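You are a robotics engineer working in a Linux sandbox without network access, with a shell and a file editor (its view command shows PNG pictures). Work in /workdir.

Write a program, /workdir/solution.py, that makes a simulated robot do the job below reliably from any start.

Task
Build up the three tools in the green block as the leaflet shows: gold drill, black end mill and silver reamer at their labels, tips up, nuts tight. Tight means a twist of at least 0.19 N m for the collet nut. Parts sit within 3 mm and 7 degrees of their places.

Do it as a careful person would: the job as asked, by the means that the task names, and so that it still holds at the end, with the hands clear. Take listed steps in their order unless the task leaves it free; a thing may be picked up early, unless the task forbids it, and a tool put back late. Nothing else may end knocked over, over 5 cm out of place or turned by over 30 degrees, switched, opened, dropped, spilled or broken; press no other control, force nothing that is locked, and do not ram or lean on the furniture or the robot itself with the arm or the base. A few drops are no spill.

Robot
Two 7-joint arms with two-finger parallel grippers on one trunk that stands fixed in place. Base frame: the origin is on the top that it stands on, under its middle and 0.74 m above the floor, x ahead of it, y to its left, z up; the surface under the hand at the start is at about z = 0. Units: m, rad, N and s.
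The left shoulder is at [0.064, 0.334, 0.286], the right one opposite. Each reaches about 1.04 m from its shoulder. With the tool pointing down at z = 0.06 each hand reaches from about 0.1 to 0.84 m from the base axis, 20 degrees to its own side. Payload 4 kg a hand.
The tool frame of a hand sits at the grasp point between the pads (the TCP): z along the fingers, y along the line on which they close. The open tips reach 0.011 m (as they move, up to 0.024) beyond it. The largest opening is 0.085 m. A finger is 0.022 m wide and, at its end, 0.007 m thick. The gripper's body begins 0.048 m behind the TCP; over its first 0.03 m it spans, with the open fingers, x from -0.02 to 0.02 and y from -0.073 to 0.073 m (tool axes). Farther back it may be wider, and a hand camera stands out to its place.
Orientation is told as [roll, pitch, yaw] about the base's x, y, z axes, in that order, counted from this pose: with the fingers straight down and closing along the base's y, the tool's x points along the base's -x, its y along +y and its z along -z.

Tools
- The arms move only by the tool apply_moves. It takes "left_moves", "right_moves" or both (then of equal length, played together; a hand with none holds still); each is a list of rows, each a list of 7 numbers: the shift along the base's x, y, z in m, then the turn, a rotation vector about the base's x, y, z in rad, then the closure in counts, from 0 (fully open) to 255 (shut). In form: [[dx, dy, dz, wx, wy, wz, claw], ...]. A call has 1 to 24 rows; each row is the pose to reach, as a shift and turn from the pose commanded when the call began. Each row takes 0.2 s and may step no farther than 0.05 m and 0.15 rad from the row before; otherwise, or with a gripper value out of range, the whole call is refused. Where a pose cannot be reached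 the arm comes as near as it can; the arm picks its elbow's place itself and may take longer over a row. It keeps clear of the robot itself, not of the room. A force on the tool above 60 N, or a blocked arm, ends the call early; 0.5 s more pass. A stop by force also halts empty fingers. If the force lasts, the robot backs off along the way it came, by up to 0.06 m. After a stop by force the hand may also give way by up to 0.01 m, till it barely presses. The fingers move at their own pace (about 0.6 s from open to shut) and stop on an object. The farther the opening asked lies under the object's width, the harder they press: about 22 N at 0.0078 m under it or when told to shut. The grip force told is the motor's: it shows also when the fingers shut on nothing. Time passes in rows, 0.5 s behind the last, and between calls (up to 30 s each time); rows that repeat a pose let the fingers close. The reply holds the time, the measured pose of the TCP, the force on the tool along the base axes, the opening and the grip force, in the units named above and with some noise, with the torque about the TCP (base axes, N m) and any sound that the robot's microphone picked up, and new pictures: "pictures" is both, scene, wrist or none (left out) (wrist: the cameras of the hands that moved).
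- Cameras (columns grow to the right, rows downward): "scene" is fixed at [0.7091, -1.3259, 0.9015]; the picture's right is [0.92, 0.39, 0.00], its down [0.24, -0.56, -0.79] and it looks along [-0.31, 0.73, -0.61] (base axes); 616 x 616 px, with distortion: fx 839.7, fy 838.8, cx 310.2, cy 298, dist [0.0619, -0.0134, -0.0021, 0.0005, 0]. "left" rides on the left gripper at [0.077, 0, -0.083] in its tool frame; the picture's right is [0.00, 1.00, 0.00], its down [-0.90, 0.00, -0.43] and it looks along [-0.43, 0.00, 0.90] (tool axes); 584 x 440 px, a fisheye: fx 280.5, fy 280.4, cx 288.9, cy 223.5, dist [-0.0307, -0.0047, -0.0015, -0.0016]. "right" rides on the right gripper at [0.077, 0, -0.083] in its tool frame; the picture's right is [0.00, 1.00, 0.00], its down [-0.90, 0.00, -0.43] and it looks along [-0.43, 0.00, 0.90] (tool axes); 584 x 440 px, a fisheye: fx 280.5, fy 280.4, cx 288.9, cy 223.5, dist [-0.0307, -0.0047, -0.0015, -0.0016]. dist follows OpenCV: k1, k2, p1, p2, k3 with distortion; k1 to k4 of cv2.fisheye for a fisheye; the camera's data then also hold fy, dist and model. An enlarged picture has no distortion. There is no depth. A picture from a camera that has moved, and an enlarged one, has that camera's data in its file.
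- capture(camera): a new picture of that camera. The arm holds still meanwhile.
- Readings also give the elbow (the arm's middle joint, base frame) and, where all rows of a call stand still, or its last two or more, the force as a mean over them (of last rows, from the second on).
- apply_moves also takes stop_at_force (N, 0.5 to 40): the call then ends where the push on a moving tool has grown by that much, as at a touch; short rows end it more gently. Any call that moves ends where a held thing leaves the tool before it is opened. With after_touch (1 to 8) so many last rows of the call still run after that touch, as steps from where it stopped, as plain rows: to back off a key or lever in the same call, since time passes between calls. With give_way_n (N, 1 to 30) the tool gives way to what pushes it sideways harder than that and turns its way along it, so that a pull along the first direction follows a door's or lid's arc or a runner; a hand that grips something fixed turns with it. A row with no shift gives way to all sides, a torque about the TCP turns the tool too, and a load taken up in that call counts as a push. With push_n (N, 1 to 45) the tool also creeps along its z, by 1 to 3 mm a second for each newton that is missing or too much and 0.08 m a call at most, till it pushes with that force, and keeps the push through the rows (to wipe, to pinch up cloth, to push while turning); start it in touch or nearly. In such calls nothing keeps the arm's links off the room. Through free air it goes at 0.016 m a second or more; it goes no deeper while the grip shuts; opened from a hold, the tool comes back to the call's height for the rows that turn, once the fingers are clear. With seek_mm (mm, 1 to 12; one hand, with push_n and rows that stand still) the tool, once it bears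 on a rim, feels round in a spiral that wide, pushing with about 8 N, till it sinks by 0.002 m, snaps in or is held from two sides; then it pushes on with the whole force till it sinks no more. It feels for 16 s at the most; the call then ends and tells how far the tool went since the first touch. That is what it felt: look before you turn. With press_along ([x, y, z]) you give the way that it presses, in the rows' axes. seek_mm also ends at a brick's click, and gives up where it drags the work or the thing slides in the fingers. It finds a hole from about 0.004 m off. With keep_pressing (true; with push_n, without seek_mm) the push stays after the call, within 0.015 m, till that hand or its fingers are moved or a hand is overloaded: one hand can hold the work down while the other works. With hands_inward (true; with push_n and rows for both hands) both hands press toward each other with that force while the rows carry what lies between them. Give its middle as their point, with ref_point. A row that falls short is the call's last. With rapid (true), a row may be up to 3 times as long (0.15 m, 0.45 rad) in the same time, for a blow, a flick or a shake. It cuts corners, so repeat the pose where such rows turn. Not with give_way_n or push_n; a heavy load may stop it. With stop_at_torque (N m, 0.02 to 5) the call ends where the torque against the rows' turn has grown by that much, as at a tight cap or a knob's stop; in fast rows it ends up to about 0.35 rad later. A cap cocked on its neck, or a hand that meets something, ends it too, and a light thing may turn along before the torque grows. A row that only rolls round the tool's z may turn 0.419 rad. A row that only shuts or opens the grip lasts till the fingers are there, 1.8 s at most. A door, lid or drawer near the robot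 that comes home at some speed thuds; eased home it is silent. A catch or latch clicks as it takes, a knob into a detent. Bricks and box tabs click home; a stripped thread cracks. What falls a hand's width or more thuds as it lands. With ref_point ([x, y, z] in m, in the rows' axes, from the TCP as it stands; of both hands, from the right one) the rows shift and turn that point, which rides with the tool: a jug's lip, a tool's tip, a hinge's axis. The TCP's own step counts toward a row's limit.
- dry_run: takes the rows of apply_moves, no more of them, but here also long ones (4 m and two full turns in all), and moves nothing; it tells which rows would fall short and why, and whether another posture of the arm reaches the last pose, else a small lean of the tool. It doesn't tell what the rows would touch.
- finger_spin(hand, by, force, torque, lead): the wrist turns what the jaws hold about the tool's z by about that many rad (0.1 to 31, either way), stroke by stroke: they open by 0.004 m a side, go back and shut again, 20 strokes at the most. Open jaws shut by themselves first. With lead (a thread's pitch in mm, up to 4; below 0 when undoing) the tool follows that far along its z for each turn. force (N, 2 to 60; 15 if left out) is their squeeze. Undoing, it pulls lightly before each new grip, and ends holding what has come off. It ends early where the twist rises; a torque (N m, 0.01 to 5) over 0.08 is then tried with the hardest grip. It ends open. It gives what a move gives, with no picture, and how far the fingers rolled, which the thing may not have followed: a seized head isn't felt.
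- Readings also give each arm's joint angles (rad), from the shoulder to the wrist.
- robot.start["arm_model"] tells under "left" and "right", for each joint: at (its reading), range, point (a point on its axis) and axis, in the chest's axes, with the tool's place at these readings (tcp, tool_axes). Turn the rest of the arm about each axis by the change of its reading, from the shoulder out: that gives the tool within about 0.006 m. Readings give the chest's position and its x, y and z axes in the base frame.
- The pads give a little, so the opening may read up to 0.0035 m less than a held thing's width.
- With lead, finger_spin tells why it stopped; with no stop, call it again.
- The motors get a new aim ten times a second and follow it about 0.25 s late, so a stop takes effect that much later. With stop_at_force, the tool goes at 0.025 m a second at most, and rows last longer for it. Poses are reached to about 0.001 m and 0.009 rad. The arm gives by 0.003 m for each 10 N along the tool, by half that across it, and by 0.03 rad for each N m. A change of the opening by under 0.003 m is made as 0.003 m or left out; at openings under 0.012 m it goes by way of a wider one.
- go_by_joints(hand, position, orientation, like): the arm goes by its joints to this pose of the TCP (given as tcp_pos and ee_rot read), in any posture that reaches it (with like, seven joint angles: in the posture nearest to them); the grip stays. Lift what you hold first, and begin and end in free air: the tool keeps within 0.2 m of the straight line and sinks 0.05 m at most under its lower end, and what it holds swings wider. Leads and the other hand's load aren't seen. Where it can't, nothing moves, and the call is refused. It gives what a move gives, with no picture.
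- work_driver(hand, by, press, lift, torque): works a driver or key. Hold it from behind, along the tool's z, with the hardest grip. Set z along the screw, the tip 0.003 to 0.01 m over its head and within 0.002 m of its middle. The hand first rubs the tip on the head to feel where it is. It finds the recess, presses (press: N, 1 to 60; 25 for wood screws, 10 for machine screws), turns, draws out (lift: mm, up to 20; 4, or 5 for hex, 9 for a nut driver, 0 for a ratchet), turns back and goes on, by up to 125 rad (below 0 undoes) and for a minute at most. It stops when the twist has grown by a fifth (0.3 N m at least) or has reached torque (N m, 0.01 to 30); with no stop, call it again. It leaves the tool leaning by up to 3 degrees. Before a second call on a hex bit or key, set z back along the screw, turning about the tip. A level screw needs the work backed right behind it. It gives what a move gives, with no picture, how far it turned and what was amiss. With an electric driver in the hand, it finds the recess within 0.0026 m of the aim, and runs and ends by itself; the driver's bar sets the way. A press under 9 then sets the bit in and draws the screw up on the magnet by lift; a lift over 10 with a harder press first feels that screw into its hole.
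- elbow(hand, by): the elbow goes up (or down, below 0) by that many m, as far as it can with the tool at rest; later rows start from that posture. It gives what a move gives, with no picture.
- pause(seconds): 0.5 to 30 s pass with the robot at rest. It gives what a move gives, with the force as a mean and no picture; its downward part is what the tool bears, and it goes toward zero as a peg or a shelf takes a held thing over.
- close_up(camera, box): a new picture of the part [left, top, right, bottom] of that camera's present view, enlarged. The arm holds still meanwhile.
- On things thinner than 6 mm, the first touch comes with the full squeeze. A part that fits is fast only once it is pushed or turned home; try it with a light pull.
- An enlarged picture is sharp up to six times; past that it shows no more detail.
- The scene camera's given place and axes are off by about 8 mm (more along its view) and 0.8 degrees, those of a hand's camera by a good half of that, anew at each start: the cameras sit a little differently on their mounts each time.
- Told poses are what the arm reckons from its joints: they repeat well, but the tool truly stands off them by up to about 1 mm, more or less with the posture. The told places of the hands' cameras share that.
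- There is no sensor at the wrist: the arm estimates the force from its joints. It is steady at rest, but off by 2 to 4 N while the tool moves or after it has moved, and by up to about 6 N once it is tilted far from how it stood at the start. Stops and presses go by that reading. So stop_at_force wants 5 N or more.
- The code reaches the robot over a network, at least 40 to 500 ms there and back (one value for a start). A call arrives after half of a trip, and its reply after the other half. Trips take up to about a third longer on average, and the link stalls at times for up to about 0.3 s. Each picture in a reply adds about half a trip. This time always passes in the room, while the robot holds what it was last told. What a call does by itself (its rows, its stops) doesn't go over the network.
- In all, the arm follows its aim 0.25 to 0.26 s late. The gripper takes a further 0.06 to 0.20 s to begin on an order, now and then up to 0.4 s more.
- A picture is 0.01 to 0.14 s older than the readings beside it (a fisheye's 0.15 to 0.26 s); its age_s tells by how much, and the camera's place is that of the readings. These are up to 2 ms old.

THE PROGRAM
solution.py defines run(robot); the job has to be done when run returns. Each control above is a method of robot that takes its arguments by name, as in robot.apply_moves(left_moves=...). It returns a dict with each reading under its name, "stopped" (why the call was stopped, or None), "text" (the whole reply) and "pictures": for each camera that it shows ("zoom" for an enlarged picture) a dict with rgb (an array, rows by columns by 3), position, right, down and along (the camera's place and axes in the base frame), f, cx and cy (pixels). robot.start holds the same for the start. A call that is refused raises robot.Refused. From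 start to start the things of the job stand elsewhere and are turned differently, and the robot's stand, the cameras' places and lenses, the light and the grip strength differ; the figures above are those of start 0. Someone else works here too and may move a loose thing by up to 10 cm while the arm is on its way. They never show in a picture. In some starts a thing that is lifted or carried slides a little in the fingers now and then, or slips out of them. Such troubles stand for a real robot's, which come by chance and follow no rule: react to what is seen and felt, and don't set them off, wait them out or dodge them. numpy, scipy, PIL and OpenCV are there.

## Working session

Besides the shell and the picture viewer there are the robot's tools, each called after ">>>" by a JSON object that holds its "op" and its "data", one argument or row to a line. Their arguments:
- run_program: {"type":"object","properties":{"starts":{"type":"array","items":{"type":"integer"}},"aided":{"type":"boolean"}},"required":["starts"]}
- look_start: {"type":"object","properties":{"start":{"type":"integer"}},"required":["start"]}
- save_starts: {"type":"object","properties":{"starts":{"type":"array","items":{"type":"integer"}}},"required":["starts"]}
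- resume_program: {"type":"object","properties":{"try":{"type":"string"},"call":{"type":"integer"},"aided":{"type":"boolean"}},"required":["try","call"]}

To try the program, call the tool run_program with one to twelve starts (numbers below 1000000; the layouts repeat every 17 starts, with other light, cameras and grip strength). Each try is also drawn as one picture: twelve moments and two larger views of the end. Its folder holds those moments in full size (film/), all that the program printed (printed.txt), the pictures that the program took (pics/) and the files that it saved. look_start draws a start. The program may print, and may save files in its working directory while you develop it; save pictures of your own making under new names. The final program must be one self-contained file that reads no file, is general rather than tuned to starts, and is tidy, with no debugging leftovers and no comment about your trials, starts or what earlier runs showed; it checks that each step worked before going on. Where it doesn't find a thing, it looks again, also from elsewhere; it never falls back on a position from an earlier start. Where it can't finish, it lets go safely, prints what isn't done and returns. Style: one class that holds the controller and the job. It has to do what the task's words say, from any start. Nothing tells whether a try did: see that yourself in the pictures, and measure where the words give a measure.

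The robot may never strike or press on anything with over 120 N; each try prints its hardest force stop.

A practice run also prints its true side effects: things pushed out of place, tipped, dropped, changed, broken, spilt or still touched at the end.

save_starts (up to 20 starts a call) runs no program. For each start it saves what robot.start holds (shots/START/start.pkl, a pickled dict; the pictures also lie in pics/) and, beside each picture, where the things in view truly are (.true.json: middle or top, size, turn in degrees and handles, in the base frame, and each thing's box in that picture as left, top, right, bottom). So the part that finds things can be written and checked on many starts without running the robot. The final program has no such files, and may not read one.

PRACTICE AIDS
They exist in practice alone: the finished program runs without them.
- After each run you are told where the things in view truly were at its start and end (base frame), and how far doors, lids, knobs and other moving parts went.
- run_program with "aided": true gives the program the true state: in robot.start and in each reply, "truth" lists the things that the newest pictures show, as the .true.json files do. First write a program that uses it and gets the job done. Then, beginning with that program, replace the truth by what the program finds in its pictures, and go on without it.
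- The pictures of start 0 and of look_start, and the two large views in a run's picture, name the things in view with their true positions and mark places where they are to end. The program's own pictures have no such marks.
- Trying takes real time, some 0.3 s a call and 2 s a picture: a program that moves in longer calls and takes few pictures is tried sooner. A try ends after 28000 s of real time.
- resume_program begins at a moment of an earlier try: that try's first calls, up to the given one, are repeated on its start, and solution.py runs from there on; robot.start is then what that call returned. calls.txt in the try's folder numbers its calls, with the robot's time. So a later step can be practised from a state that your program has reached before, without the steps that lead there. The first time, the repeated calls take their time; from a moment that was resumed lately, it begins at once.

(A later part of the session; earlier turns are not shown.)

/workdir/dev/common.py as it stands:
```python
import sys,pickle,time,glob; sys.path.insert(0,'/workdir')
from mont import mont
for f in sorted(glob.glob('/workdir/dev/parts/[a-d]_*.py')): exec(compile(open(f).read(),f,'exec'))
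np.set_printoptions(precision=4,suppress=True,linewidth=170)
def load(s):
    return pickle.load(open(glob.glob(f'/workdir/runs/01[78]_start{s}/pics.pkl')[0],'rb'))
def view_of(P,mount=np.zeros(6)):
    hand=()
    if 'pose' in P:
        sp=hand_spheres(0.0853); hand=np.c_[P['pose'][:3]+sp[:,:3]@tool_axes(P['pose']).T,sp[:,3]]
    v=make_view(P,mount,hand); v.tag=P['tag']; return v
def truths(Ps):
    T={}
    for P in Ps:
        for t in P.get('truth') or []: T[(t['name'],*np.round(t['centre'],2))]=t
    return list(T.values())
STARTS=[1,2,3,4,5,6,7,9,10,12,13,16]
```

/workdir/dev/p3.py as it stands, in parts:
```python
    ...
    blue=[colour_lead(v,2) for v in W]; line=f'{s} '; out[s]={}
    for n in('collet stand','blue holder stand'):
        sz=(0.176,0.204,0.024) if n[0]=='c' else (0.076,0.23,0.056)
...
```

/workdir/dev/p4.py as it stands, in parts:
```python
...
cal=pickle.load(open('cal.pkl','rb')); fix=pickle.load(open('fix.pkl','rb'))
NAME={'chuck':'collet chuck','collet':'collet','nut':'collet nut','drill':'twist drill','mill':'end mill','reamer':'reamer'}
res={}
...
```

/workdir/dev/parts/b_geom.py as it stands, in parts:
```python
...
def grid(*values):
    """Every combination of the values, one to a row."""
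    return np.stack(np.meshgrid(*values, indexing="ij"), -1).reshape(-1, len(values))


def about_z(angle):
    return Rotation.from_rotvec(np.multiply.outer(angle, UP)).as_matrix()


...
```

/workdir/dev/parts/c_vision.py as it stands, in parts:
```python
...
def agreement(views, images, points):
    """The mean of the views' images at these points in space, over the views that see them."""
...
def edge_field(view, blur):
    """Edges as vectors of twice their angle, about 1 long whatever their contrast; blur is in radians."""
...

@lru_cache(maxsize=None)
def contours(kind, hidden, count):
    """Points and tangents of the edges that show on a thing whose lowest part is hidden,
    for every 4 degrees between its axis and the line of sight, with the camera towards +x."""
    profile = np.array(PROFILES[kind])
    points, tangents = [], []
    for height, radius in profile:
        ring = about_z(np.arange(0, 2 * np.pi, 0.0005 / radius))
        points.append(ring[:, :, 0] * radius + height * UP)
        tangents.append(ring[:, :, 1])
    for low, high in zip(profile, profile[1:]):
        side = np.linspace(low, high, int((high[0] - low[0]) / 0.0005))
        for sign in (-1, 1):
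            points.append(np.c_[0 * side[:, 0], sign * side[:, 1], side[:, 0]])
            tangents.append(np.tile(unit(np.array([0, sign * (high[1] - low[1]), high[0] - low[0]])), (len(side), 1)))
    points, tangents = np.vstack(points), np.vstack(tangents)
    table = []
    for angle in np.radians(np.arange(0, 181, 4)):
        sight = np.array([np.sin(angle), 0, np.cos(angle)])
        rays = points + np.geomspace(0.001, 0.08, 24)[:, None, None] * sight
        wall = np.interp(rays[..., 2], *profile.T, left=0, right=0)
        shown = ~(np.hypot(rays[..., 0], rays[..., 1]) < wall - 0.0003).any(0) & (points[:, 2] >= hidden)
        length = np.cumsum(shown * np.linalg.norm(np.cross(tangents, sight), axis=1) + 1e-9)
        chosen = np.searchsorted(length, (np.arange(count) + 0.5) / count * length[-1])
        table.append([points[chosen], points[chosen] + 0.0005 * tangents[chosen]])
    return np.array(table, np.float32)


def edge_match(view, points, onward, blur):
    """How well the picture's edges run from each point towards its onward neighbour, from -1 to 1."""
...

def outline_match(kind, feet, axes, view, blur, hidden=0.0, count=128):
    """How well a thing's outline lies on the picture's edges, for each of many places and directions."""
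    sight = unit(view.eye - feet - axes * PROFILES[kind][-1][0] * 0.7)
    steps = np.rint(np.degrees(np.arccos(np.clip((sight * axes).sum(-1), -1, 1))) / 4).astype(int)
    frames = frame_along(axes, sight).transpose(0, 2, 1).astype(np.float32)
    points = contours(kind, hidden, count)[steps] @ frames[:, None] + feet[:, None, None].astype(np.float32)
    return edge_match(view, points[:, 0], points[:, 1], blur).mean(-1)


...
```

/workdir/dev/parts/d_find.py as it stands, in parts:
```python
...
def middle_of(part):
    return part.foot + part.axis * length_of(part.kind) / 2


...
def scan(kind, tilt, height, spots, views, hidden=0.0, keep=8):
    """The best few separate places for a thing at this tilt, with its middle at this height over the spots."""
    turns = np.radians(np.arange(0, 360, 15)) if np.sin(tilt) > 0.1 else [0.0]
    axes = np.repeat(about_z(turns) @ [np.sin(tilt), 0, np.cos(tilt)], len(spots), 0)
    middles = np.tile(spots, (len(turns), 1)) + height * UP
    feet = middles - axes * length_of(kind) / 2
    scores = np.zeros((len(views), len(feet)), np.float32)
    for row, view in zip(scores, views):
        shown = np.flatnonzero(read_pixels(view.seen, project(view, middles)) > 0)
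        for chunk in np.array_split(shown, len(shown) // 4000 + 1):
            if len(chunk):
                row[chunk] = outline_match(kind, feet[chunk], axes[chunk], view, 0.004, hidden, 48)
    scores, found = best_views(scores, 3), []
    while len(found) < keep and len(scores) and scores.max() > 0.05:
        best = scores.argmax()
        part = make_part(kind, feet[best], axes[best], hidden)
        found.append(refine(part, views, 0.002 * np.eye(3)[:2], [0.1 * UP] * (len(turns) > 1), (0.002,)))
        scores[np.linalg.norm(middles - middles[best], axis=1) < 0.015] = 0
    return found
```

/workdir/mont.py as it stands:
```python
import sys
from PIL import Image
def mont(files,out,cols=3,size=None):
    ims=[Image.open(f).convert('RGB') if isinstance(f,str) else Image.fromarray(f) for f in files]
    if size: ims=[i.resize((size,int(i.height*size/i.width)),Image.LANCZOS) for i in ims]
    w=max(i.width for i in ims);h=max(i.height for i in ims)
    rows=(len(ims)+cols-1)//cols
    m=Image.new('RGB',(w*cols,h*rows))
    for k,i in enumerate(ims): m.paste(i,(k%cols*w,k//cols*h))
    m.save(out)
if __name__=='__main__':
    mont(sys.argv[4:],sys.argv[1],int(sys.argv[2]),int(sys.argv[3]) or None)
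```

View /workdir/start0/pics/000_scene.png

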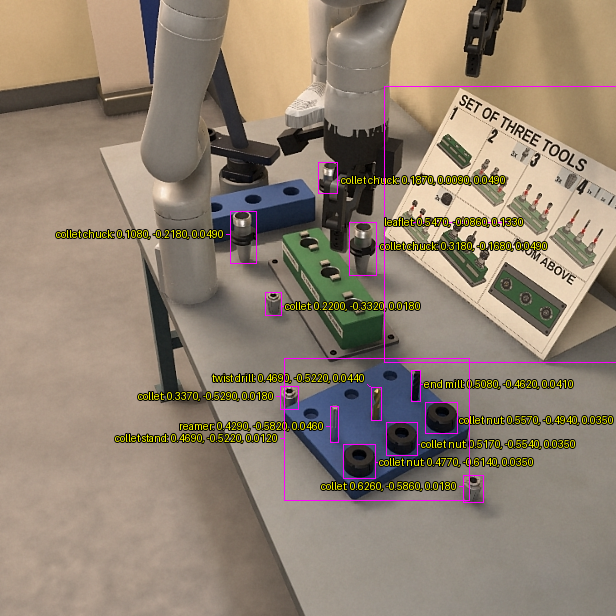

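```bash
cd /workdir; python -c "
from mont import mont
mont([f'shots/{s}/pics/000_scene.png' for s in (2,4,5,9,10,16)],'pics/hard.png',3,616)
"; cat > dev/lay.py <<'E'
from common import *
import json
for s in range(17):
    T={}
    for f in glob.glob(f'/workdir/shots/{s}/pics/*.true.json')+glob.glob(f'/workdir/shots/{s+17}/pics/*.true.json'):
        for t in json.load(open(f))['things']: T[(t['name'],*np.round(t['centre'],2))]=t
    if s in STARTS:
        for t in truths(load(s)): T[(t['name'],*np.round(t['centre'],2))]=t
    print(s,{n:sum(t['name']==n for t in T.values()) for n in set(t['name'] for t in T.values())}.values(), [(t['name'],t['centre'],t['tilt'],t['yaw']) for t in T.values() if t['tilt']>5])
E
cd dev; python lay.py
```

```text
0 dict_values([3, 1, 1, 3, 1, 1, 1, 3]) []
1 dict_values([3, 1, 1, 3, 1, 1, 1, 3, 1]) []
2 dict_values([3, 1, 1, 3, 1, 1, 1, 3, 1]) []
3 dict_values([3, 1, 1, 3, 1, 1, 1, 3, 1]) []
4 dict_values([3, 1, 1, 3, 1, 1, 1, 3, 1]) [('collet chuck', [0.146, -0.354, 0.023], 90, -45.0)]
5 dict_values([3, 1, 1, 3, 1, 1, 1, 3, 1]) [('collet', [0.32, -0.157, 0.011], 82, 175.0)]
6 dict_values([3, 1, 1, 3, 1, 1, 1, 3, 1]) []
7 dict_values([3, 1, 1, 3, 1, 1, 1, 3, 1]) []
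8 dict_values([3, 1, 1, 3, 1, 1, 1, 3]) []
9 dict_values([3, 1, 1, 3, 1, 1, 1, 3, 1]) [('collet chuck', [0.242, -0.063, 0.022], 73, 85.0), ('collet chuck', [0.404, -0.21, 0.022], 73, -23.0)]
10 dict_values([3, 1, 1, 3, 1, 1, 1, 3, 1]) [('collet chuck', [0.111, -0.181, 0.022], 73, -5.0)]
11 dict_values([3, 1, 1, 3, 1, 1, 1, 3, 1]) []
12 dict_values([3, 1, 1, 3, 1, 1, 1, 3, 1]) []
13 dict_values([3, 1, 1, 3, 1, 1, 1, 3, 1]) []
14 dict_values([3, 1, 1, 3, 1, 1, 1, 3]) []
15 dict_values([3, 1, 1, 4, 1, 1, 1, 3]) []
16 dict_values([3, 1, 1, 3, 1, 1, 1, 3, 1]) [('collet', [0.316, 0.232, 0.011], 82, 91.0)]
```

View /workdir/pics/hard.png

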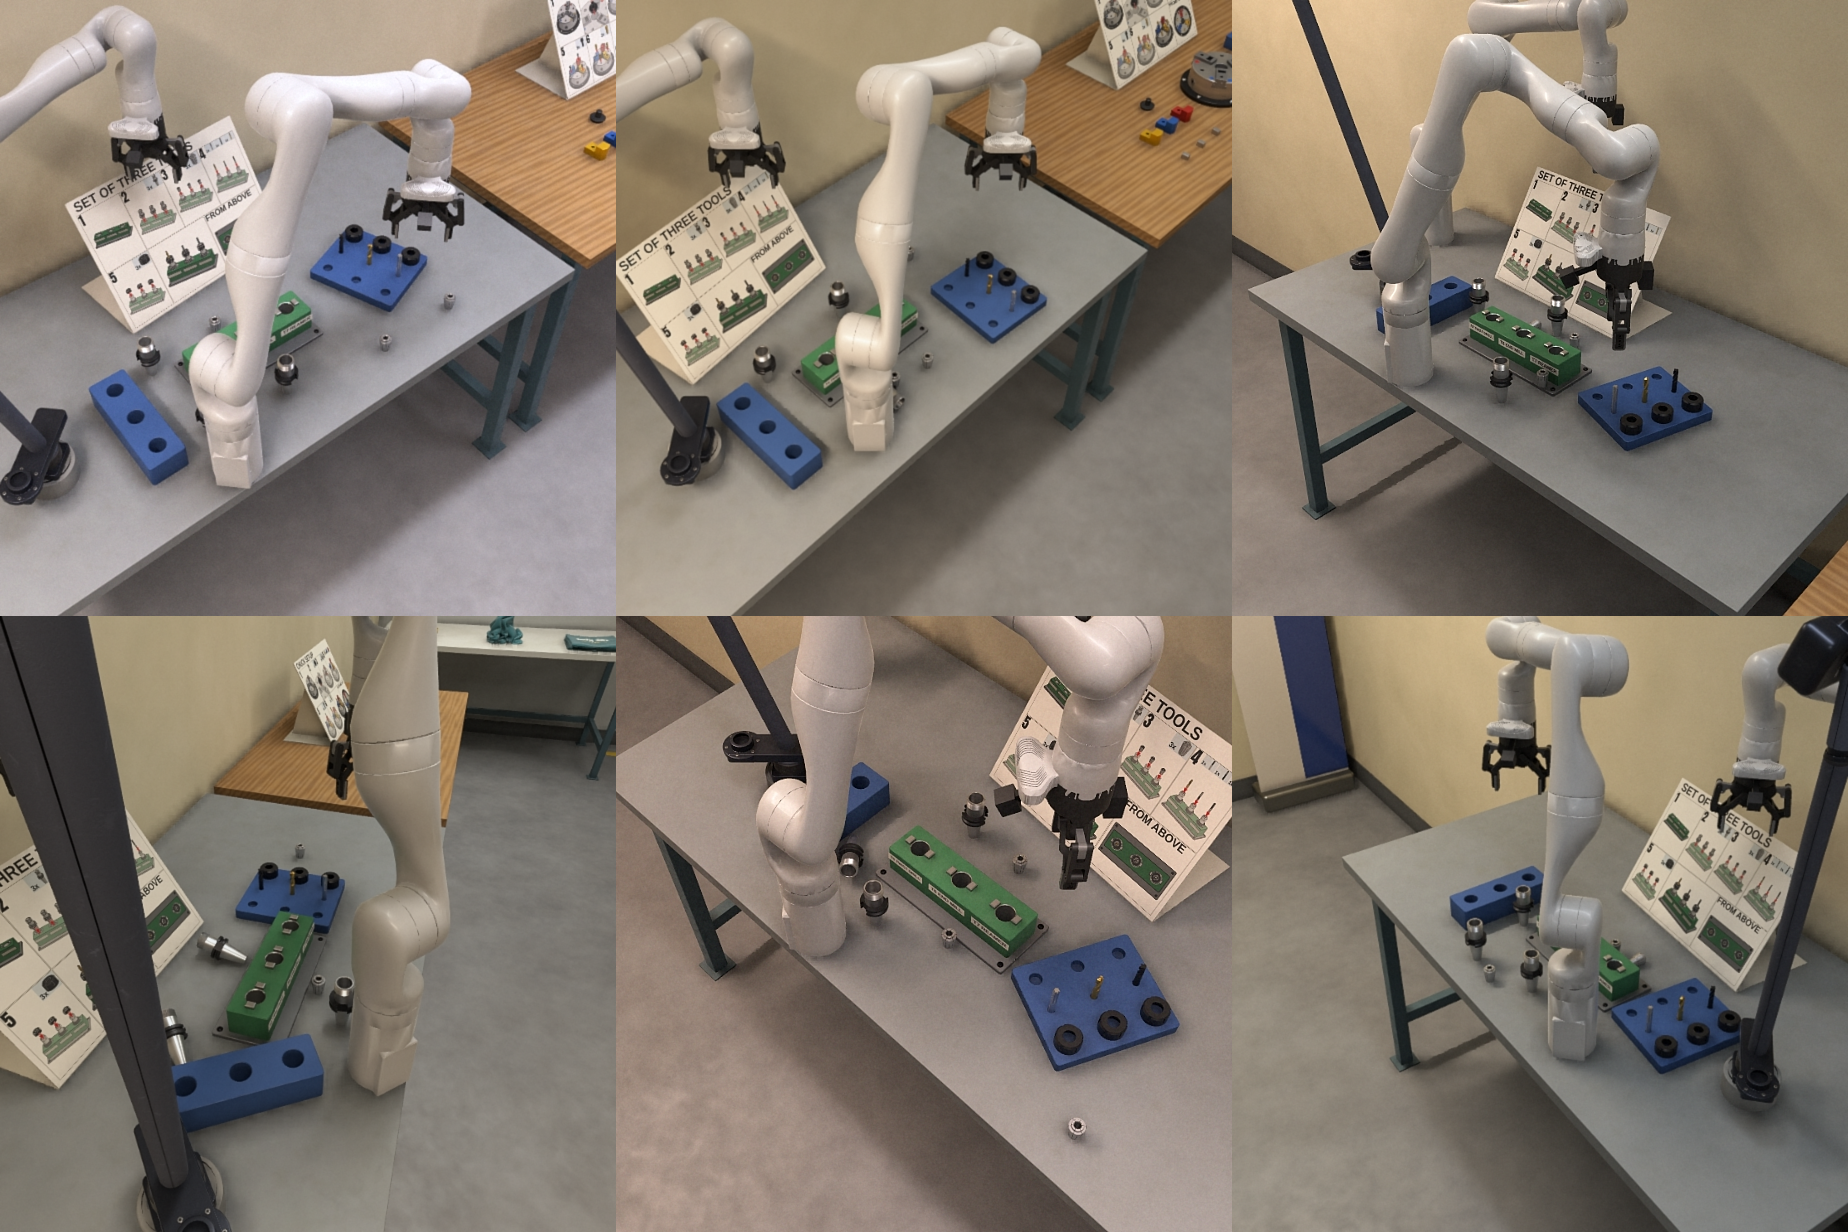

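```bash
cd /workdir/dev; cat > v1.py <<'E'
from common import *
ims=[]
for s,tags in ((4,('collet chuck',)),(9,('collet chuck',)),(5,('collet',)),(16,('collet','reamer','twist drill','end mill'))):
    Ps=load(s); print(s,[P['tag'] for P in Ps])
    k=[P['rgb'] for P in Ps if P['tag'] in tags]
    ims+=k[:6] if s!=16 else k[:12]
mont(ims,'../pics/cu.png',6,320)
E
python v1.py
```

```text
4 ['start', 'start', 'start', 'wide', 'collet', 'twist drill', 'end mill', 'reamer', 'wide', 'socket', 'collet', 'collet', 'wide', 'socket', 'socket', 'socket', 'collet chuck', 'collet', 'collet chuck', 'collet', 'wide', 'socket', 'socket', 'socket', 'collet chuck', 'collet chuck', 'collet', 'collet chuck', 'wide', 'socket', 'socket', 'collet chuck', 'wide', 'wide']
9 ['start', 'start', 'start', 'wide', 'collet', 'twist drill', 'collet', 'end mill', 'reamer', 'wide', 'socket', 'collet', 'collet', 'wide', 'socket', 'socket', 'socket', 'collet chuck', 'collet chuck', 'collet', 'wide', 'socket', 'socket', 'socket', 'collet chuck', 'collet chuck', 'collet chuck', 'wide', 'socket', 'socket', 'collet chuck', 'wide', 'wide']
5 ['start', 'start', 'start', 'wide', 'twist drill', 'end mill', 'reamer', 'wide', 'socket', 'collet chuck', 'collet', 'wide', 'socket', 'socket', 'socket', 'collet', 'collet chuck', 'collet', 'collet chuck', 'collet', 'wide', 'socket', 'socket', 'socket', 'collet chuck', 'collet', 'collet', 'collet chuck', 'wide', 'socket', 'socket', 'collet chuck', 'wide', 'wide']
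16 ['start', 'start', 'start', 'wide', 'tile', 'tile', 'tile', 'wide', 'tile', 'tile', 'tile', 'block', 'wide', 'tile', 'tile', 'tile', 'block', 'wide', 'tile', 'tile', 'tile', 'block', 'wide', 'tile', 'tile', 'tile', 'block', 'wide', 'tile', 'tile', 'tile', 'wide', 'tile', 'tile', 'tile']
```

View /workdir/pics/cu.png

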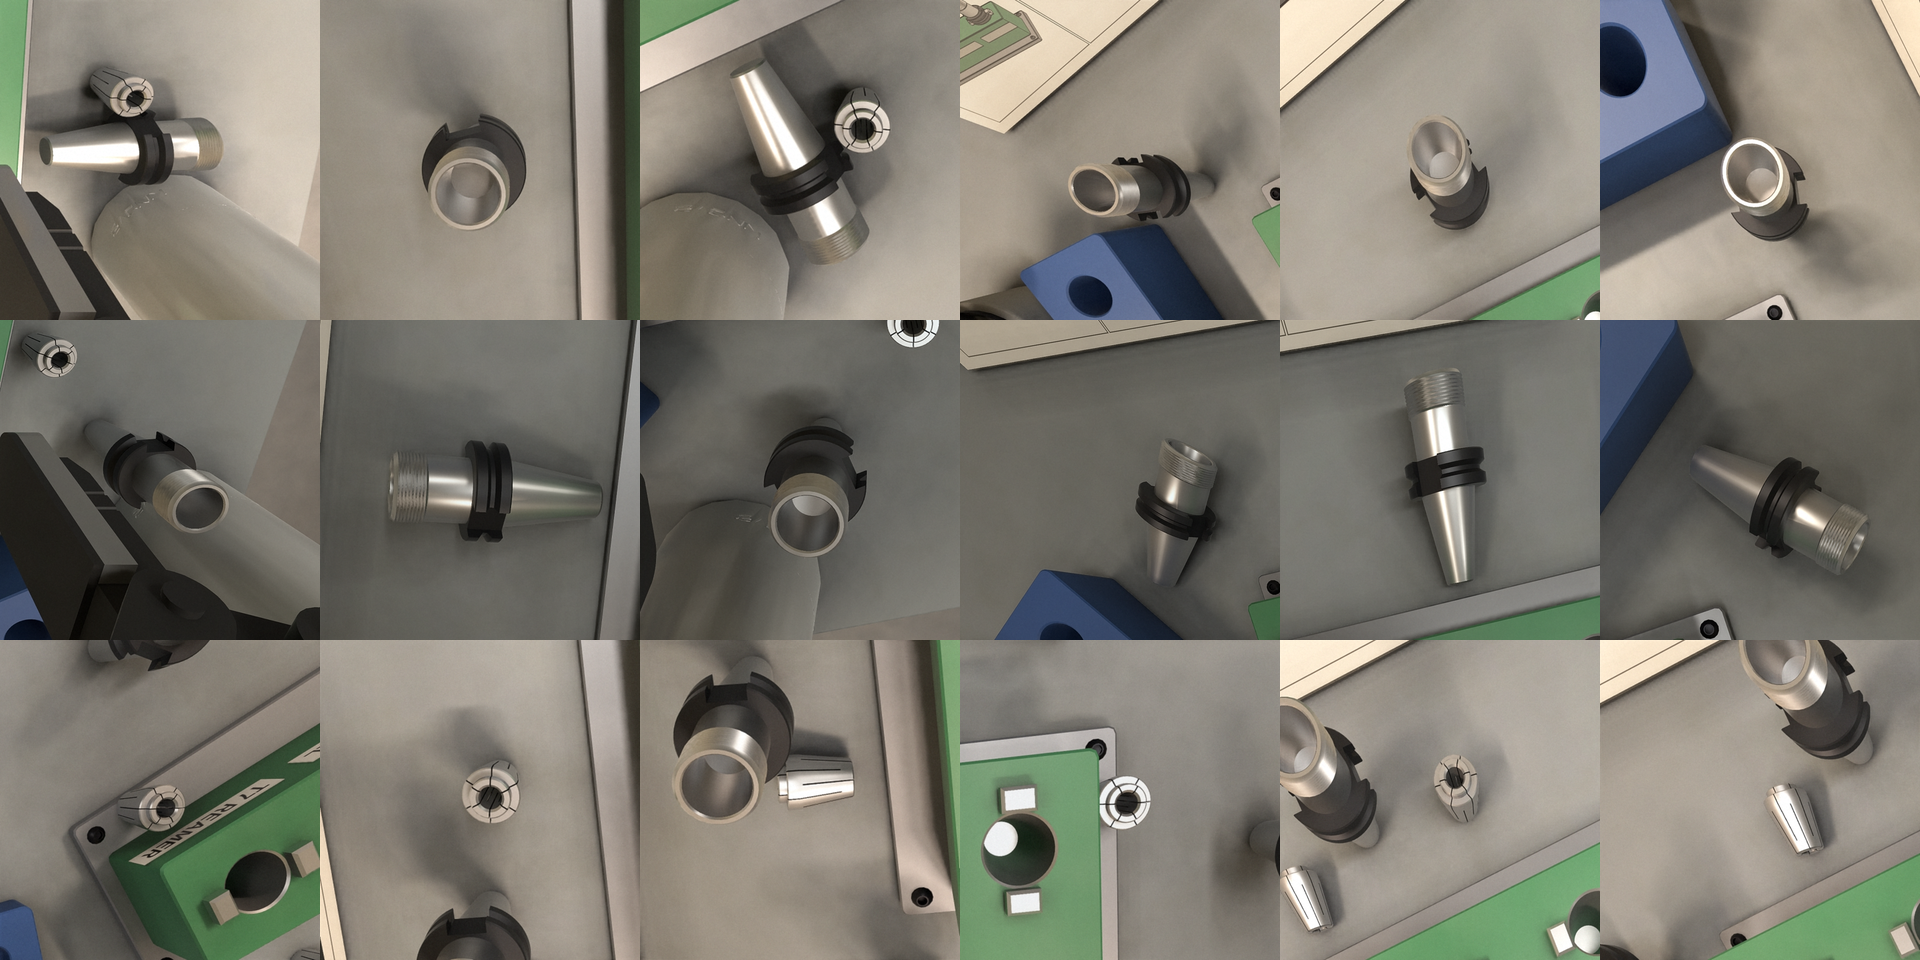

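```bash
cd /workdir/dev; python - <<'E'
import re
p='parts/c_vision.py'; s=open(p).read()
old=s[s.index("        length = np.cumsum(shown"):s.index("    return np.array(table, np.float32)")]
new='''        extent = np.linalg.norm(np.cross(tangents, sight), axis=1)
        crosswise = np.abs(tangents[:, 1]) > 0.7 * extent
        chosen = []
        for group in (crosswise, ~crosswise):
            length = np.cumsum(shown * group * extent + 1e-9)
            chosen += [*np.searchsorted(length, (np.arange(count) + 0.5) / count * length[-1])]
        table.append([points[chosen], points[chosen] + 0.0005 * tangents[chosen]])
'''
s=s.replace(old,new)
s=s.replace('''    """Points and tangents of the edges that show on a thing whose lowest part is hidden,
    for every 4 degrees between its axis and the line of sight, with the camera towards +x."""''','''    """The edges that show on a thing whose lowest part is hidden, as pairs of neighbouring points: so many across
    it, then as many along it. One set for every 4 degrees between its axis and the camera, which is towards +x."""''')
s=s.replace("hidden=0.0, count=128):","hidden=0.0, count=64):")
s=s.replace("    return edge_match(view, points[:, 0], points[:, 1], blur).mean(-1)\n","""    across, along = edge_match(view, points[:, 0], points[:, 1], blur).reshape(-1, 2, count).mean(-1).T
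    return (across + along) / 2 - 0.3 * np.abs(across - along)
""")
s=s.replace('''@lru_cache(maxsize=None)
def contours''','''def clutter(view):
    """Where edges run in several directions, as they do round a small part."""
    field, reach = edge_field(view, 0.002), 0.025 * view.focal[0]
    return (cv2.GaussianBlur(np.linalg.norm(field, axis=-1), (0, 0), reach)
            - np.linalg.norm(cv2.GaussianBlur(field, (0, 0), reach), axis=-1))


@lru_cache(maxsize=None)
def contours''')
open(p,'w').write(s)
p='parts/d_find.py'; s=open(p).read(); s=s.replace("0.004, hidden, 48)","0.004, hidden, 24)"); open(p,'w').write(s)
E
cat > p5.py <<'E'
from common import *
cal=pickle.load(open('cal.pkl','rb')); fix=pickle.load(open('fix.pkl','rb'))
ims=[]
for s in STARTS:
    Ps=load(s); x=cal[s]; W=[view_of(P,x[3:]) for P in Ps if P['tag']=='wide']; T=truths(Ps); F=fix[s]
    def inside(G,p,sz,off=0): return (np.abs((G-[p[0],p[1],0])@about_z(p[2])-[0,off,0])[:,:2]<np.array(sz)/2).all(1)
    G=grid(np.arange(-.6,.65,.003),np.arange(-.32,.3,.003),[0])@about_z(x[2]).T+[x[0],x[1],0]
    ok=~inside(G,F['leaflet'],[.44,.3],.15)&~inside(G,x,[.28,.085])&~inside(G,F['blue holder stand'],[.085,.24])
    G[inside(G,x,[.29,.122]),2]=.008; st=inside(G,F['collet stand'],[.176,.204]); G[st,2]=.024
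    C=[clutter(v) for v in W]; line=f'{s}'
    for name,tl,h in(('collet',0,.02),('collet',82,.012),('collet chuck',0,.075),('collet chuck',73,.022),('collet chuck',90,.022),('collet nut',0,.018),('reamer',0,.04),('end mill',0,.04),('twist drill',0,.04)):
        e=agreement(W,C,G+h*UP)*ok
        for t in T:
            if t['name']==name and abs(t['tilt']-tl)<5:
                i=np.linalg.norm((G-t['centre'])[:,:2],axis=1).argmin(); line+=f" {name[-5:]}{tl}:{e[i]:.2f}/{(e>e[i]).sum()}"
    print(line)
    ims.append(np.repeat(np.clip(agreement(W,C,G+.015*UP)*ok*1000,0,255).astype(np.uint8).reshape(417,-1).T[::-1,:,None],3,2))
mont(ims,'../pics/cl.png',3,600)
E
python p5.py
```

```text
1 ollet0:0.35/40 ollet0:0.32/282 ollet0:0.35/45 chuck0:0.37/51 chuck0:0.38/36 chuck0:0.32/263 t nut0:0.25/1412 t nut0:0.22/2344 t nut0:0.24/1478 eamer0:0.27/660  mill0:0.24/1197 drill0:0.24/1180
2 ollet0:0.32/192 ollet0:0.34/89 ollet0:0.31/358 chuck0:0.22/1933 chuck0:0.30/286 chuck0:0.33/50 t nut0:0.25/1778 t nut0:0.24/2355 t nut0:0.26/1468 eamer0:0.28/715  mill0:0.25/1543 drill0:0.24/1749
3 ollet0:0.30/496 ollet0:0.36/19 ollet0:0.35/57 chuck0:0.32/270 chuck0:0.31/338 chuck0:0.33/191 t nut0:0.21/3950 t nut0:0.27/1253 t nut0:0.21/4356 eamer0:0.20/4113  mill0:0.26/1369 drill0:0.24/2034
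4 ollet0:0.32/275 ollet0:0.32/252 ollet0:0.35/62 chuck0:0.33/98 chuck0:0.35/40 chuck90:0.30/504 t nut0:0.21/2653 t nut0:0.22/2255 t nut0:0.25/1385 eamer0:0.19/3059  mill0:0.24/1323 drill0:0.21/2009
5 ollet0:0.32/320 ollet0:0.33/166 ollet82:0.12/18460 chuck0:0.35/35 chuck0:0.31/307 chuck0:0.36/2 t nut0:0.28/1057 t nut0:0.25/1766 t nut0:0.24/2246 eamer0:0.27/1285  mill0:0.20/3718 drill0:0.28/929
6 ollet0:0.31/139 ollet0:0.32/66 ollet0:0.27/851 chuck0:0.31/174 chuck0:0.37/15 chuck0:0.29/309 t nut0:0.23/2280 t nut0:0.26/1238 t nut0:0.22/3113 eamer0:0.22/2278  mill0:0.19/4394 drill0:0.24/1368
7 ollet0:0.42/20 ollet0:0.37/140 ollet0:0.35/325 chuck0:0.39/69 chuck0:0.41/33 chuck0:0.31/596 t nut0:0.29/1429 t nut0:0.31/914 t nut0:0.31/961 eamer0:0.30/920  mill0:0.32/564 drill0:0.33/494
9 ollet0:0.26/891 ollet0:0.32/137 ollet0:0.29/445 chuck0:0.31/33 chuck73:0.39/5 chuck73:0.32/144 t nut0:0.24/1713 t nut0:0.21/2640 t nut0:0.25/1102 eamer0:0.20/2139  mill0:0.32/84 drill0:0.22/1719
10 ollet0:0.36/53 ollet0:0.30/573 ollet0:0.31/491 chuck0:0.30/236 chuck0:0.39/3 chuck73:0.34/159 t nut0:0.24/2346 t nut0:0.23/2691 t nut0:0.25/1637 eamer0:0.24/1633  mill0:0.23/2094 drill0:0.23/2203
12 ollet0:0.33/352 ollet0:0.35/108 ollet0:0.35/128 chuck0:0.31/341 chuck0:0.29/636 chuck0:0.30/377 t nut0:0.24/2919 t nut0:0.27/1701 t nut0:0.24/3322 eamer0:0.18/7131  mill0:0.23/2981 drill0:0.16/8328
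13 ollet0:0.29/1641 ollet0:0.36/305 ollet0:0.34/672 chuck0:0.28/1372 chuck0:0.36/205 chuck0:0.30/1001 t nut0:0.27/2621 t nut0:0.29/1663 t nut0:0.30/1382 eamer0:0.27/2187  mill0:0.23/4019 drill0:0.26/2489
16 ollet0:0.29/573 ollet0:0.37/12 ollet82:0.16/10200 chuck0:0.29/331 chuck0:0.21/2545 chuck0:0.32/151 t nut0:0.28/755 t nut0:0.30/440 t nut0:0.28/884 eamer0:0.27/744  mill0:0.27/854 drill0:0.26/1060
```

View /workdir/pics/cl.png

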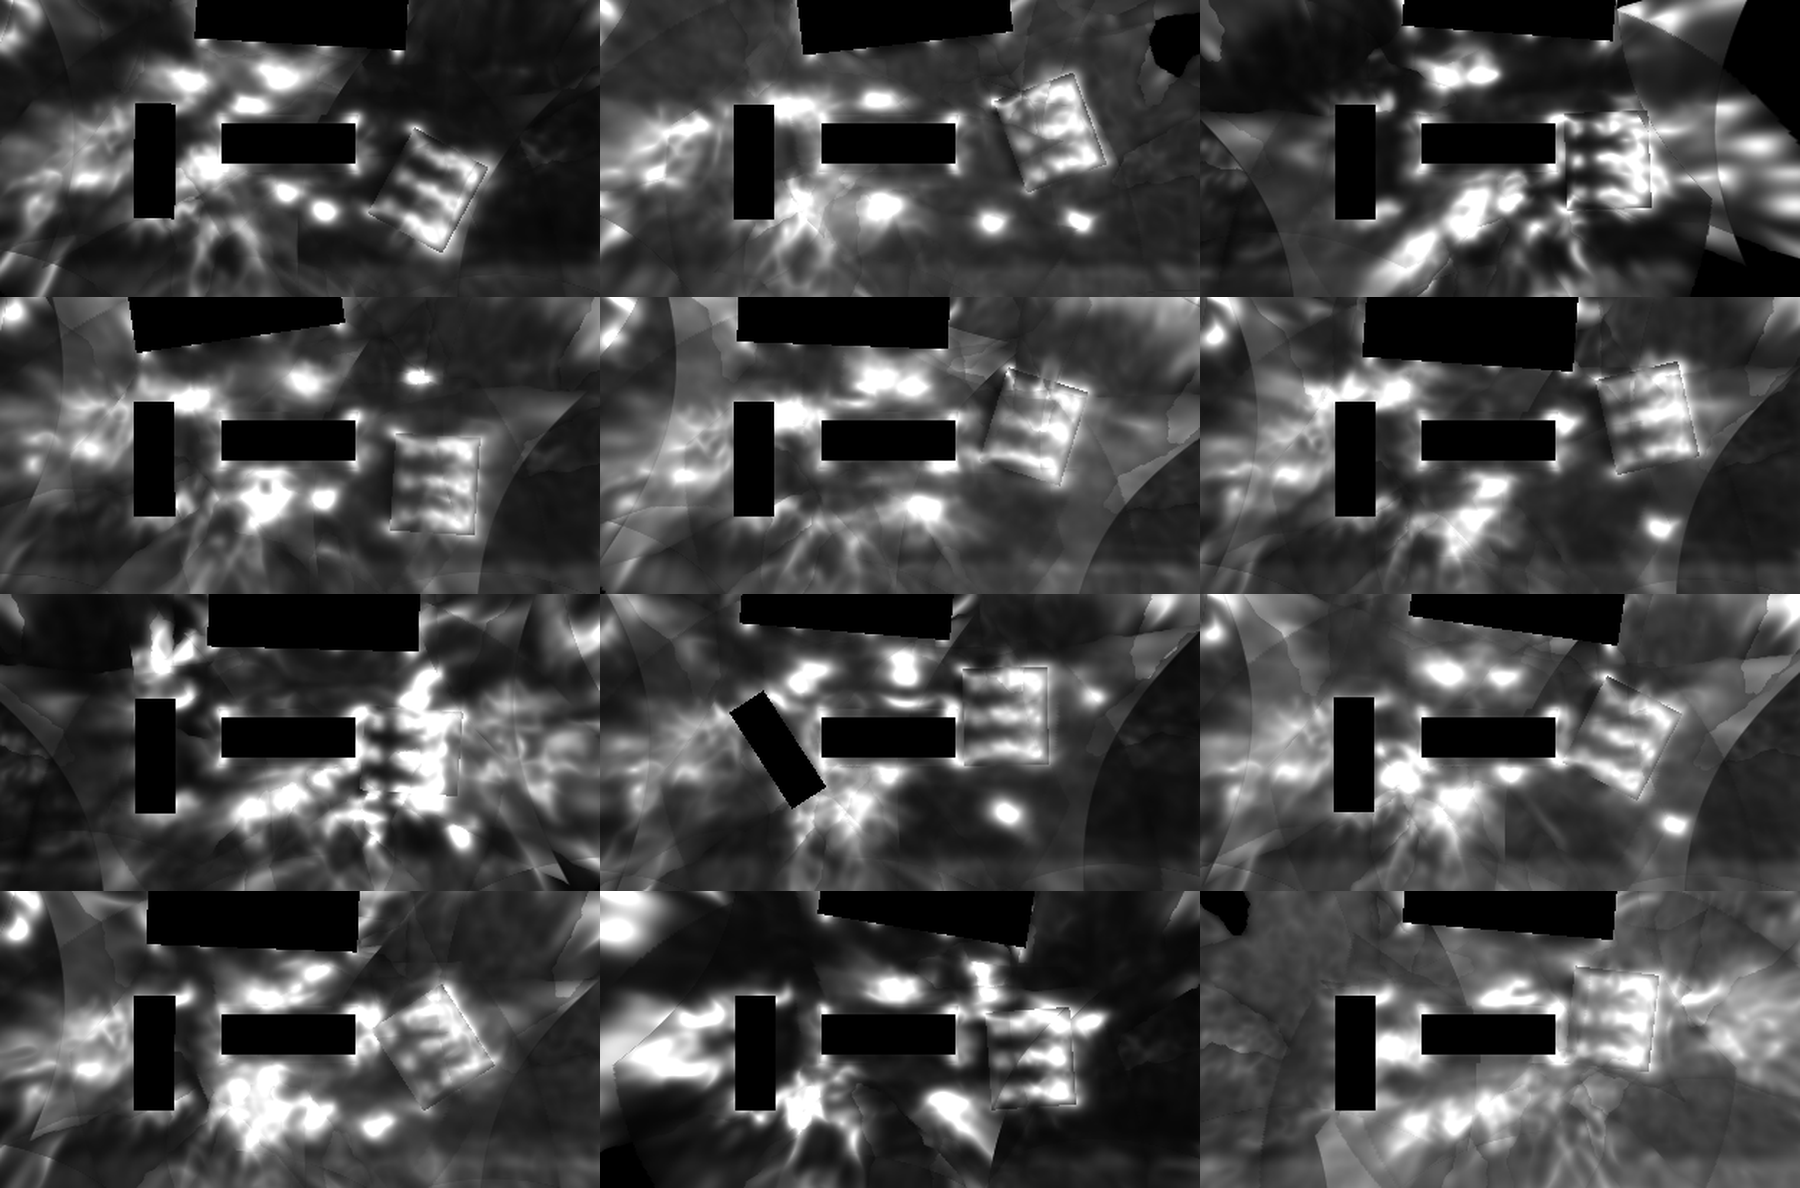

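```bash
cd /workdir/dev; python - <<'E'
p='parts/c_vision.py'; s=open(p).read()
old=s[s.index("def clutter"):s.index("@lru_cache")]
s=s.replace(old,'''def clutter(view):
    """How thickly the edges lie, as they do round a small part."""
    return cv2.GaussianBlur(np.linalg.norm(edge_field(view, 0.002), axis=-1), (0, 0), 0.02 * view.focal[0])


''')
open(p,'w').write(s)
E
sed -i 's/\*1000,0,255/*500,0,255/' p5.py; python p5.py
cat > p6.py <<'E'
from common import *
cal=pickle.load(open('cal.pkl','rb')); fix=pickle.load(open('fix.pkl','rb'))
NAME={'chuck':'collet chuck','collet':'collet','nut':'collet nut','drill':'twist drill','mill':'end mill','reamer':'reamer'}
for s in [int(a) for a in sys.argv[1:]] or STARTS:
    Ps=load(s); x=cal[s]; W=[view_of(P,x[3:]) for P in Ps if P['tag']=='wide']; T=truths(Ps); t0=time.time(); F=fix[s]
    def inside(G,p,sz,off=0): return (np.abs((G-[p[0],p[1],0])@about_z(p[2])-[0,off,0])[:,:2]<np.array(sz)/2).all(1)
    G=grid(np.arange(-.6,.65,.003),np.arange(-.32,.3,.003),[0])@about_z(x[2]).T+[x[0],x[1],0]
    G=G[~inside(G,F['leaflet'],[.44,.3],.15)&~inside(G,x,[.28,.085])&~inside(G,F['blue holder stand'],[.085,.24])]
    G[inside(G,x,[.29,.122]),2]=.008; st=inside(G,F['collet stand'],[.176,.204]); G[st,2]=.024
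    C=[clutter(v) for v in W]; print(s,end='')
    for kind,tilt,h,hid,n in[('chuck',0,.049,0,12000),('collet',0,.0175,0,12000),('nut',0,.011,0,12000),('drill',0,.02,.018,12000),('chuck',73,.0218,0,3000),('chuck',90,.023,0,3000),('collet',82,.0112,0,3000)]:
        if tilt and s not in(4,5,9,10,16): continue
        S=G[st] if hid else G; spots=S[np.argsort(-agreement(W,C,S+h*UP))[:n]]
        t1=time.time(); Cs=sorted(scan(kind,np.radians(tilt),h,spots,W,hid,6),key=lambda p:-p.score); o=[]
        for p in Cs:
            d=[(np.linalg.norm((middle_of(p)-t['centre'])[:2]),t) for t in T if t['name'] not in('leaflet','collet stand','blue holder stand')]; d,t=min(d,key=lambda a:a[0])
            ok=d<.005 and (t['name']==NAME[kind] or kind=='drill') and abs(t['tilt']-tilt)<5
            o.append(f"{p.score*100:.0f}"+("*" if ok else '~' if d<.04 else ''))
        n=sum((t['name']==NAME[kind] or kind=='drill' and t['size'][0]<.011) and abs(t['tilt']-tilt)<5 for t in T)
        print(f' {kind}{tilt} n={n}',*o,end=' |')
    print(round(time.time()-t0,1))
E
python p6.py 1 2 3 4 5 6 > o1.txt & python p6.py 7 9 10 12 13 16 >o2.txt; wait; cat o1.txt o2.txt
```

```text
1 ollet0:0.42/2324 ollet0:0.40/3293 ollet0:0.44/1457 chuck0:0.48/165 chuck0:0.48/160 chuck0:0.50/28 t nut0:0.45/987 t nut0:0.48/382 t nut0:0.49/182 eamer0:0.39/2811  mill0:0.36/4447 drill0:0.38/2953
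2 ollet0:0.41/3133 ollet0:0.41/3383 ollet0:0.41/3397 chuck0:0.45/591 chuck0:0.50/129 chuck0:0.43/1104 t nut0:0.44/1647 t nut0:0.36/7412 t nut0:0.43/2253 eamer0:0.40/2804  mill0:0.41/2250 drill0:0.43/1423
3 ollet0:0.38/8257 ollet0:0.45/2096 ollet0:0.45/2291 chuck0:0.49/280 chuck0:0.45/997 chuck0:0.52/73 t nut0:0.44/2451 t nut0:0.42/4346 t nut0:0.42/4499 eamer0:0.34/10345  mill0:0.37/7274 drill0:0.48/558
4 ollet0:0.41/3300 ollet0:0.46/1153 ollet0:0.43/2023 chuck0:0.50/161 chuck0:0.42/1221 chuck90:0.49/550 t nut0:0.42/2805 t nut0:0.40/3698 t nut0:0.40/4142 eamer0:0.35/5337  mill0:0.36/4791 drill0:0.38/3620
5 ollet0:0.40/3600 ollet0:0.42/2418 ollet82:0.50/283 chuck0:0.48/477 chuck0:0.48/431 chuck0:0.47/512 t nut0:0.40/3897 t nut0:0.45/1154 t nut0:0.43/1986 eamer0:0.40/2789  mill0:0.37/4831 drill0:0.42/1563
6 ollet0:0.41/3255 ollet0:0.42/2531 ollet0:0.34/8637 chuck0:0.50/189 chuck0:0.49/254 chuck0:0.35/4768 t nut0:0.38/5802 t nut0:0.36/6851 t nut0:0.38/5800 eamer0:0.34/6808  mill0:0.35/5850 drill0:0.43/1230
7 ollet0:0.49/3012 ollet0:0.50/2819 ollet0:0.46/4987 chuck0:0.54/322 chuck0:0.56/209 chuck0:0.54/319 t nut0:0.50/2733 t nut0:0.46/5488 t nut0:0.47/4635 eamer0:0.46/3809  mill0:0.47/2920 drill0:0.52/1001
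9 ollet0:0.33/7322 ollet0:0.40/2173 ollet0:0.38/3122 chuck0:0.46/143 chuck73:0.49/46 chuck73:0.42/1015 t nut0:0.40/2432 t nut0:0.35/5363 t nut0:0.43/1083 eamer0:0.32/6482  mill0:0.41/935 drill0:0.35/3822
10 ollet0:0.44/1352 ollet0:0.41/2802 ollet0:0.39/4234 chuck0:0.43/1113 chuck0:0.49/138 chuck73:0.46/914 t nut0:0.43/2019 t nut0:0.43/2056 t nut0:0.38/4986 eamer0:0.36/4802  mill0:0.40/2850 drill0:0.41/2081
12 ollet0:0.42/5321 ollet0:0.46/3112 ollet0:0.44/4385 chuck0:0.53/576 chuck0:0.44/2221 chuck0:0.42/3069 t nut0:0.32/13237 t nut0:0.37/9290 t nut0:0.41/6381 eamer0:0.31/13771  mill0:0.42/4306 drill0:0.42/4375
13 ollet0:0.43/5992 ollet0:0.41/7595 ollet0:0.43/5735 chuck0:0.55/164 chuck0:0.48/1344 chuck0:0.65/2 t nut0:0.58/99 t nut0:0.55/328 t nut0:0.49/2281 eamer0:0.45/3719  mill0:0.39/8331 drill0:0.47/2849
16 ollet0:0.36/7056 ollet0:0.42/2620 ollet82:0.48/121 chuck0:0.50/44 chuck0:0.45/620 chuck0:0.46/437 t nut0:0.43/1763 t nut0:0.42/2286 t nut0:0.44/1180 eamer0:0.41/2064  mill0:0.43/1267 drill0:0.44/979
1 chuck0 n=3 49* 49* 44* 14~ 12~ 12~ | collet0 n=3 49* 47* 46* 19~ 19~ 17 | nut0 n=3 64* 59* 59* 25~ 22~ 21~ | drill0 n=3 38* 33* 18* 13~ 13 12~ |3.3
2 chuck0 n=3 48* 41* 38* 13~ 12~ 11~ | collet0 n=3 50* 48* 36* 19~ 18~ 18~ | nut0 n=3 51* 49* 38* 25~ 24~ 20~ | drill0 n=3 41* 23* 15~ 14~ 13~ 12~ |2.6
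3 chuck0 n=3 51* 45* 44* 26~ 23~ 19~ | collet0 n=3 47* 46* 34 31 27~ 25 | nut0 n=3 69* 61* 60* 37~ 28~ 23~ | drill0 n=3 52* 51* 31* 28~ 28~ 24~ |3.1
4 chuck0 n=2 49* 49* 16~ 15~ 12~ 11~ | collet0 n=3 41* 41* 32~ 26* 19~ 18~ | nut0 n=3 64* 63* 62* 36* 20~ 19~ | drill0 n=3 33* 24* 24* 16 12~ 10~ | chuck73 n=0 20~ 16~ 15~ 14~ 14~ 12~ | chuck90 n=1 36* 26~ 15 15~ 13~ 13~ | collet82 n=0 26~ 23~ 22~ 22~ 21~ 19~ |12.3
5 chuck0 n=3 51* 50* 50* 13~ 11~ 10~ | collet0 n=2 44* 44* 18 18~ 17 16~ | nut0 n=3 60* 58* 49* 20~ 19~ 19~ | drill0 n=3 42* 35* 15~ 14~ 12~ 12~ | chuck73 n=0 14~ 14~ 13~ 12~ 11~ 9~ | chuck90 n=0 19~ 18~ 14~ 13~ 12~ 11~ | collet82 n=1 27~ 24~ 22~ 22~ 21~ 19* |10.8
6 chuck0 n=3 52* 43* 37* 14~ 13~ 9~ | collet0 n=3 45* 44* 32* 21~ 18~ 17~ | nut0 n=3 59* 53* 44* 21~ 21~ 20 | drill0 n=3 43* 30* 17* 16~ 16~ 15~ |3.0
7 chuck0 n=3 44* 42* 33* 13~ 12~ 11 | collet0 n=3 38* 25* 23~ 22~ 21~ 21~ | nut0 n=3 58* 54* 53* 36~ 31~ 26~ | drill0 n=3 54* 35~ 27* 22~ 19 14~ |3.3
9 chuck0 n=1 47* 11~ 11~ 11~ 9 7 | collet0 n=3 49* 43* 25* 24~ 19~ 18~ | nut0 n=3 61* 61* 59* 22~ 18~ 16~ | drill0 n=3 42* 31~ 30* 22~ 14~ 10~ | chuck73 n=2 40* 38* 34* 28~ 24~ 14~ | chuck90 n=0 21~ 19~ 17~ 15 15~ 15~ | collet82 n=0 29~ 27~ 26~ 22~ 22~ 20~ |11.4
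10 chuck0 n=2 49* 47* 47* 15 14~ 14~ | collet0 n=3 50* 35* 30* 22~ 18~ 17~ | nut0 n=3 66* 65* 61* 33* 20~ 18 | drill0 n=3 43* 36* 17~ 17~ 14 13~ | chuck73 n=1 37* 29~ 15 15 13~ 11 | chuck90 n=0 17~ 15 13 12~ 12~ 10~ | collet82 n=0 29~ 26~ 23~ 22~ 21~ 21~ |11.3
12 chuck0 n=3 49* 44* 43* 13 12~ 9~ | collet0 n=3 36* 35* 33* 24~ 22~ 21 | nut0 n=3 54* 48* 24~ 21 21 18~ | drill0 n=3 48* 26~ 24* 14~ 14~ 13~ |2.8
13 chuck0 n=3 58* 48* 46* 24 20 19~ | collet0 n=3 51~ 35 32 30* 25~ 23 | nut0 n=3 67* 65* 63* 43 40~ 31~ | drill0 n=3 38 32 27* 27 27* 21~ |2.9
16 chuck0 n=3 51* 43* 41* 14~ 13~ 11~ | collet0 n=2 43* 36* 23~ 21~ 20~ 17~ | nut0 n=3 68* 65* 64* 22~ 20~ 20~ | drill0 n=3 50* 43* 23* 21~ 16~ 13~ | chuck73 n=0 17~ 16~ 16~ 15~ 14~ 14~ | chuck90 n=0 16 15~ 14~ 13~ 12~ 11~ | collet82 n=1 25~ 25 24~ 23~ 23~ 20~ |9.9
```

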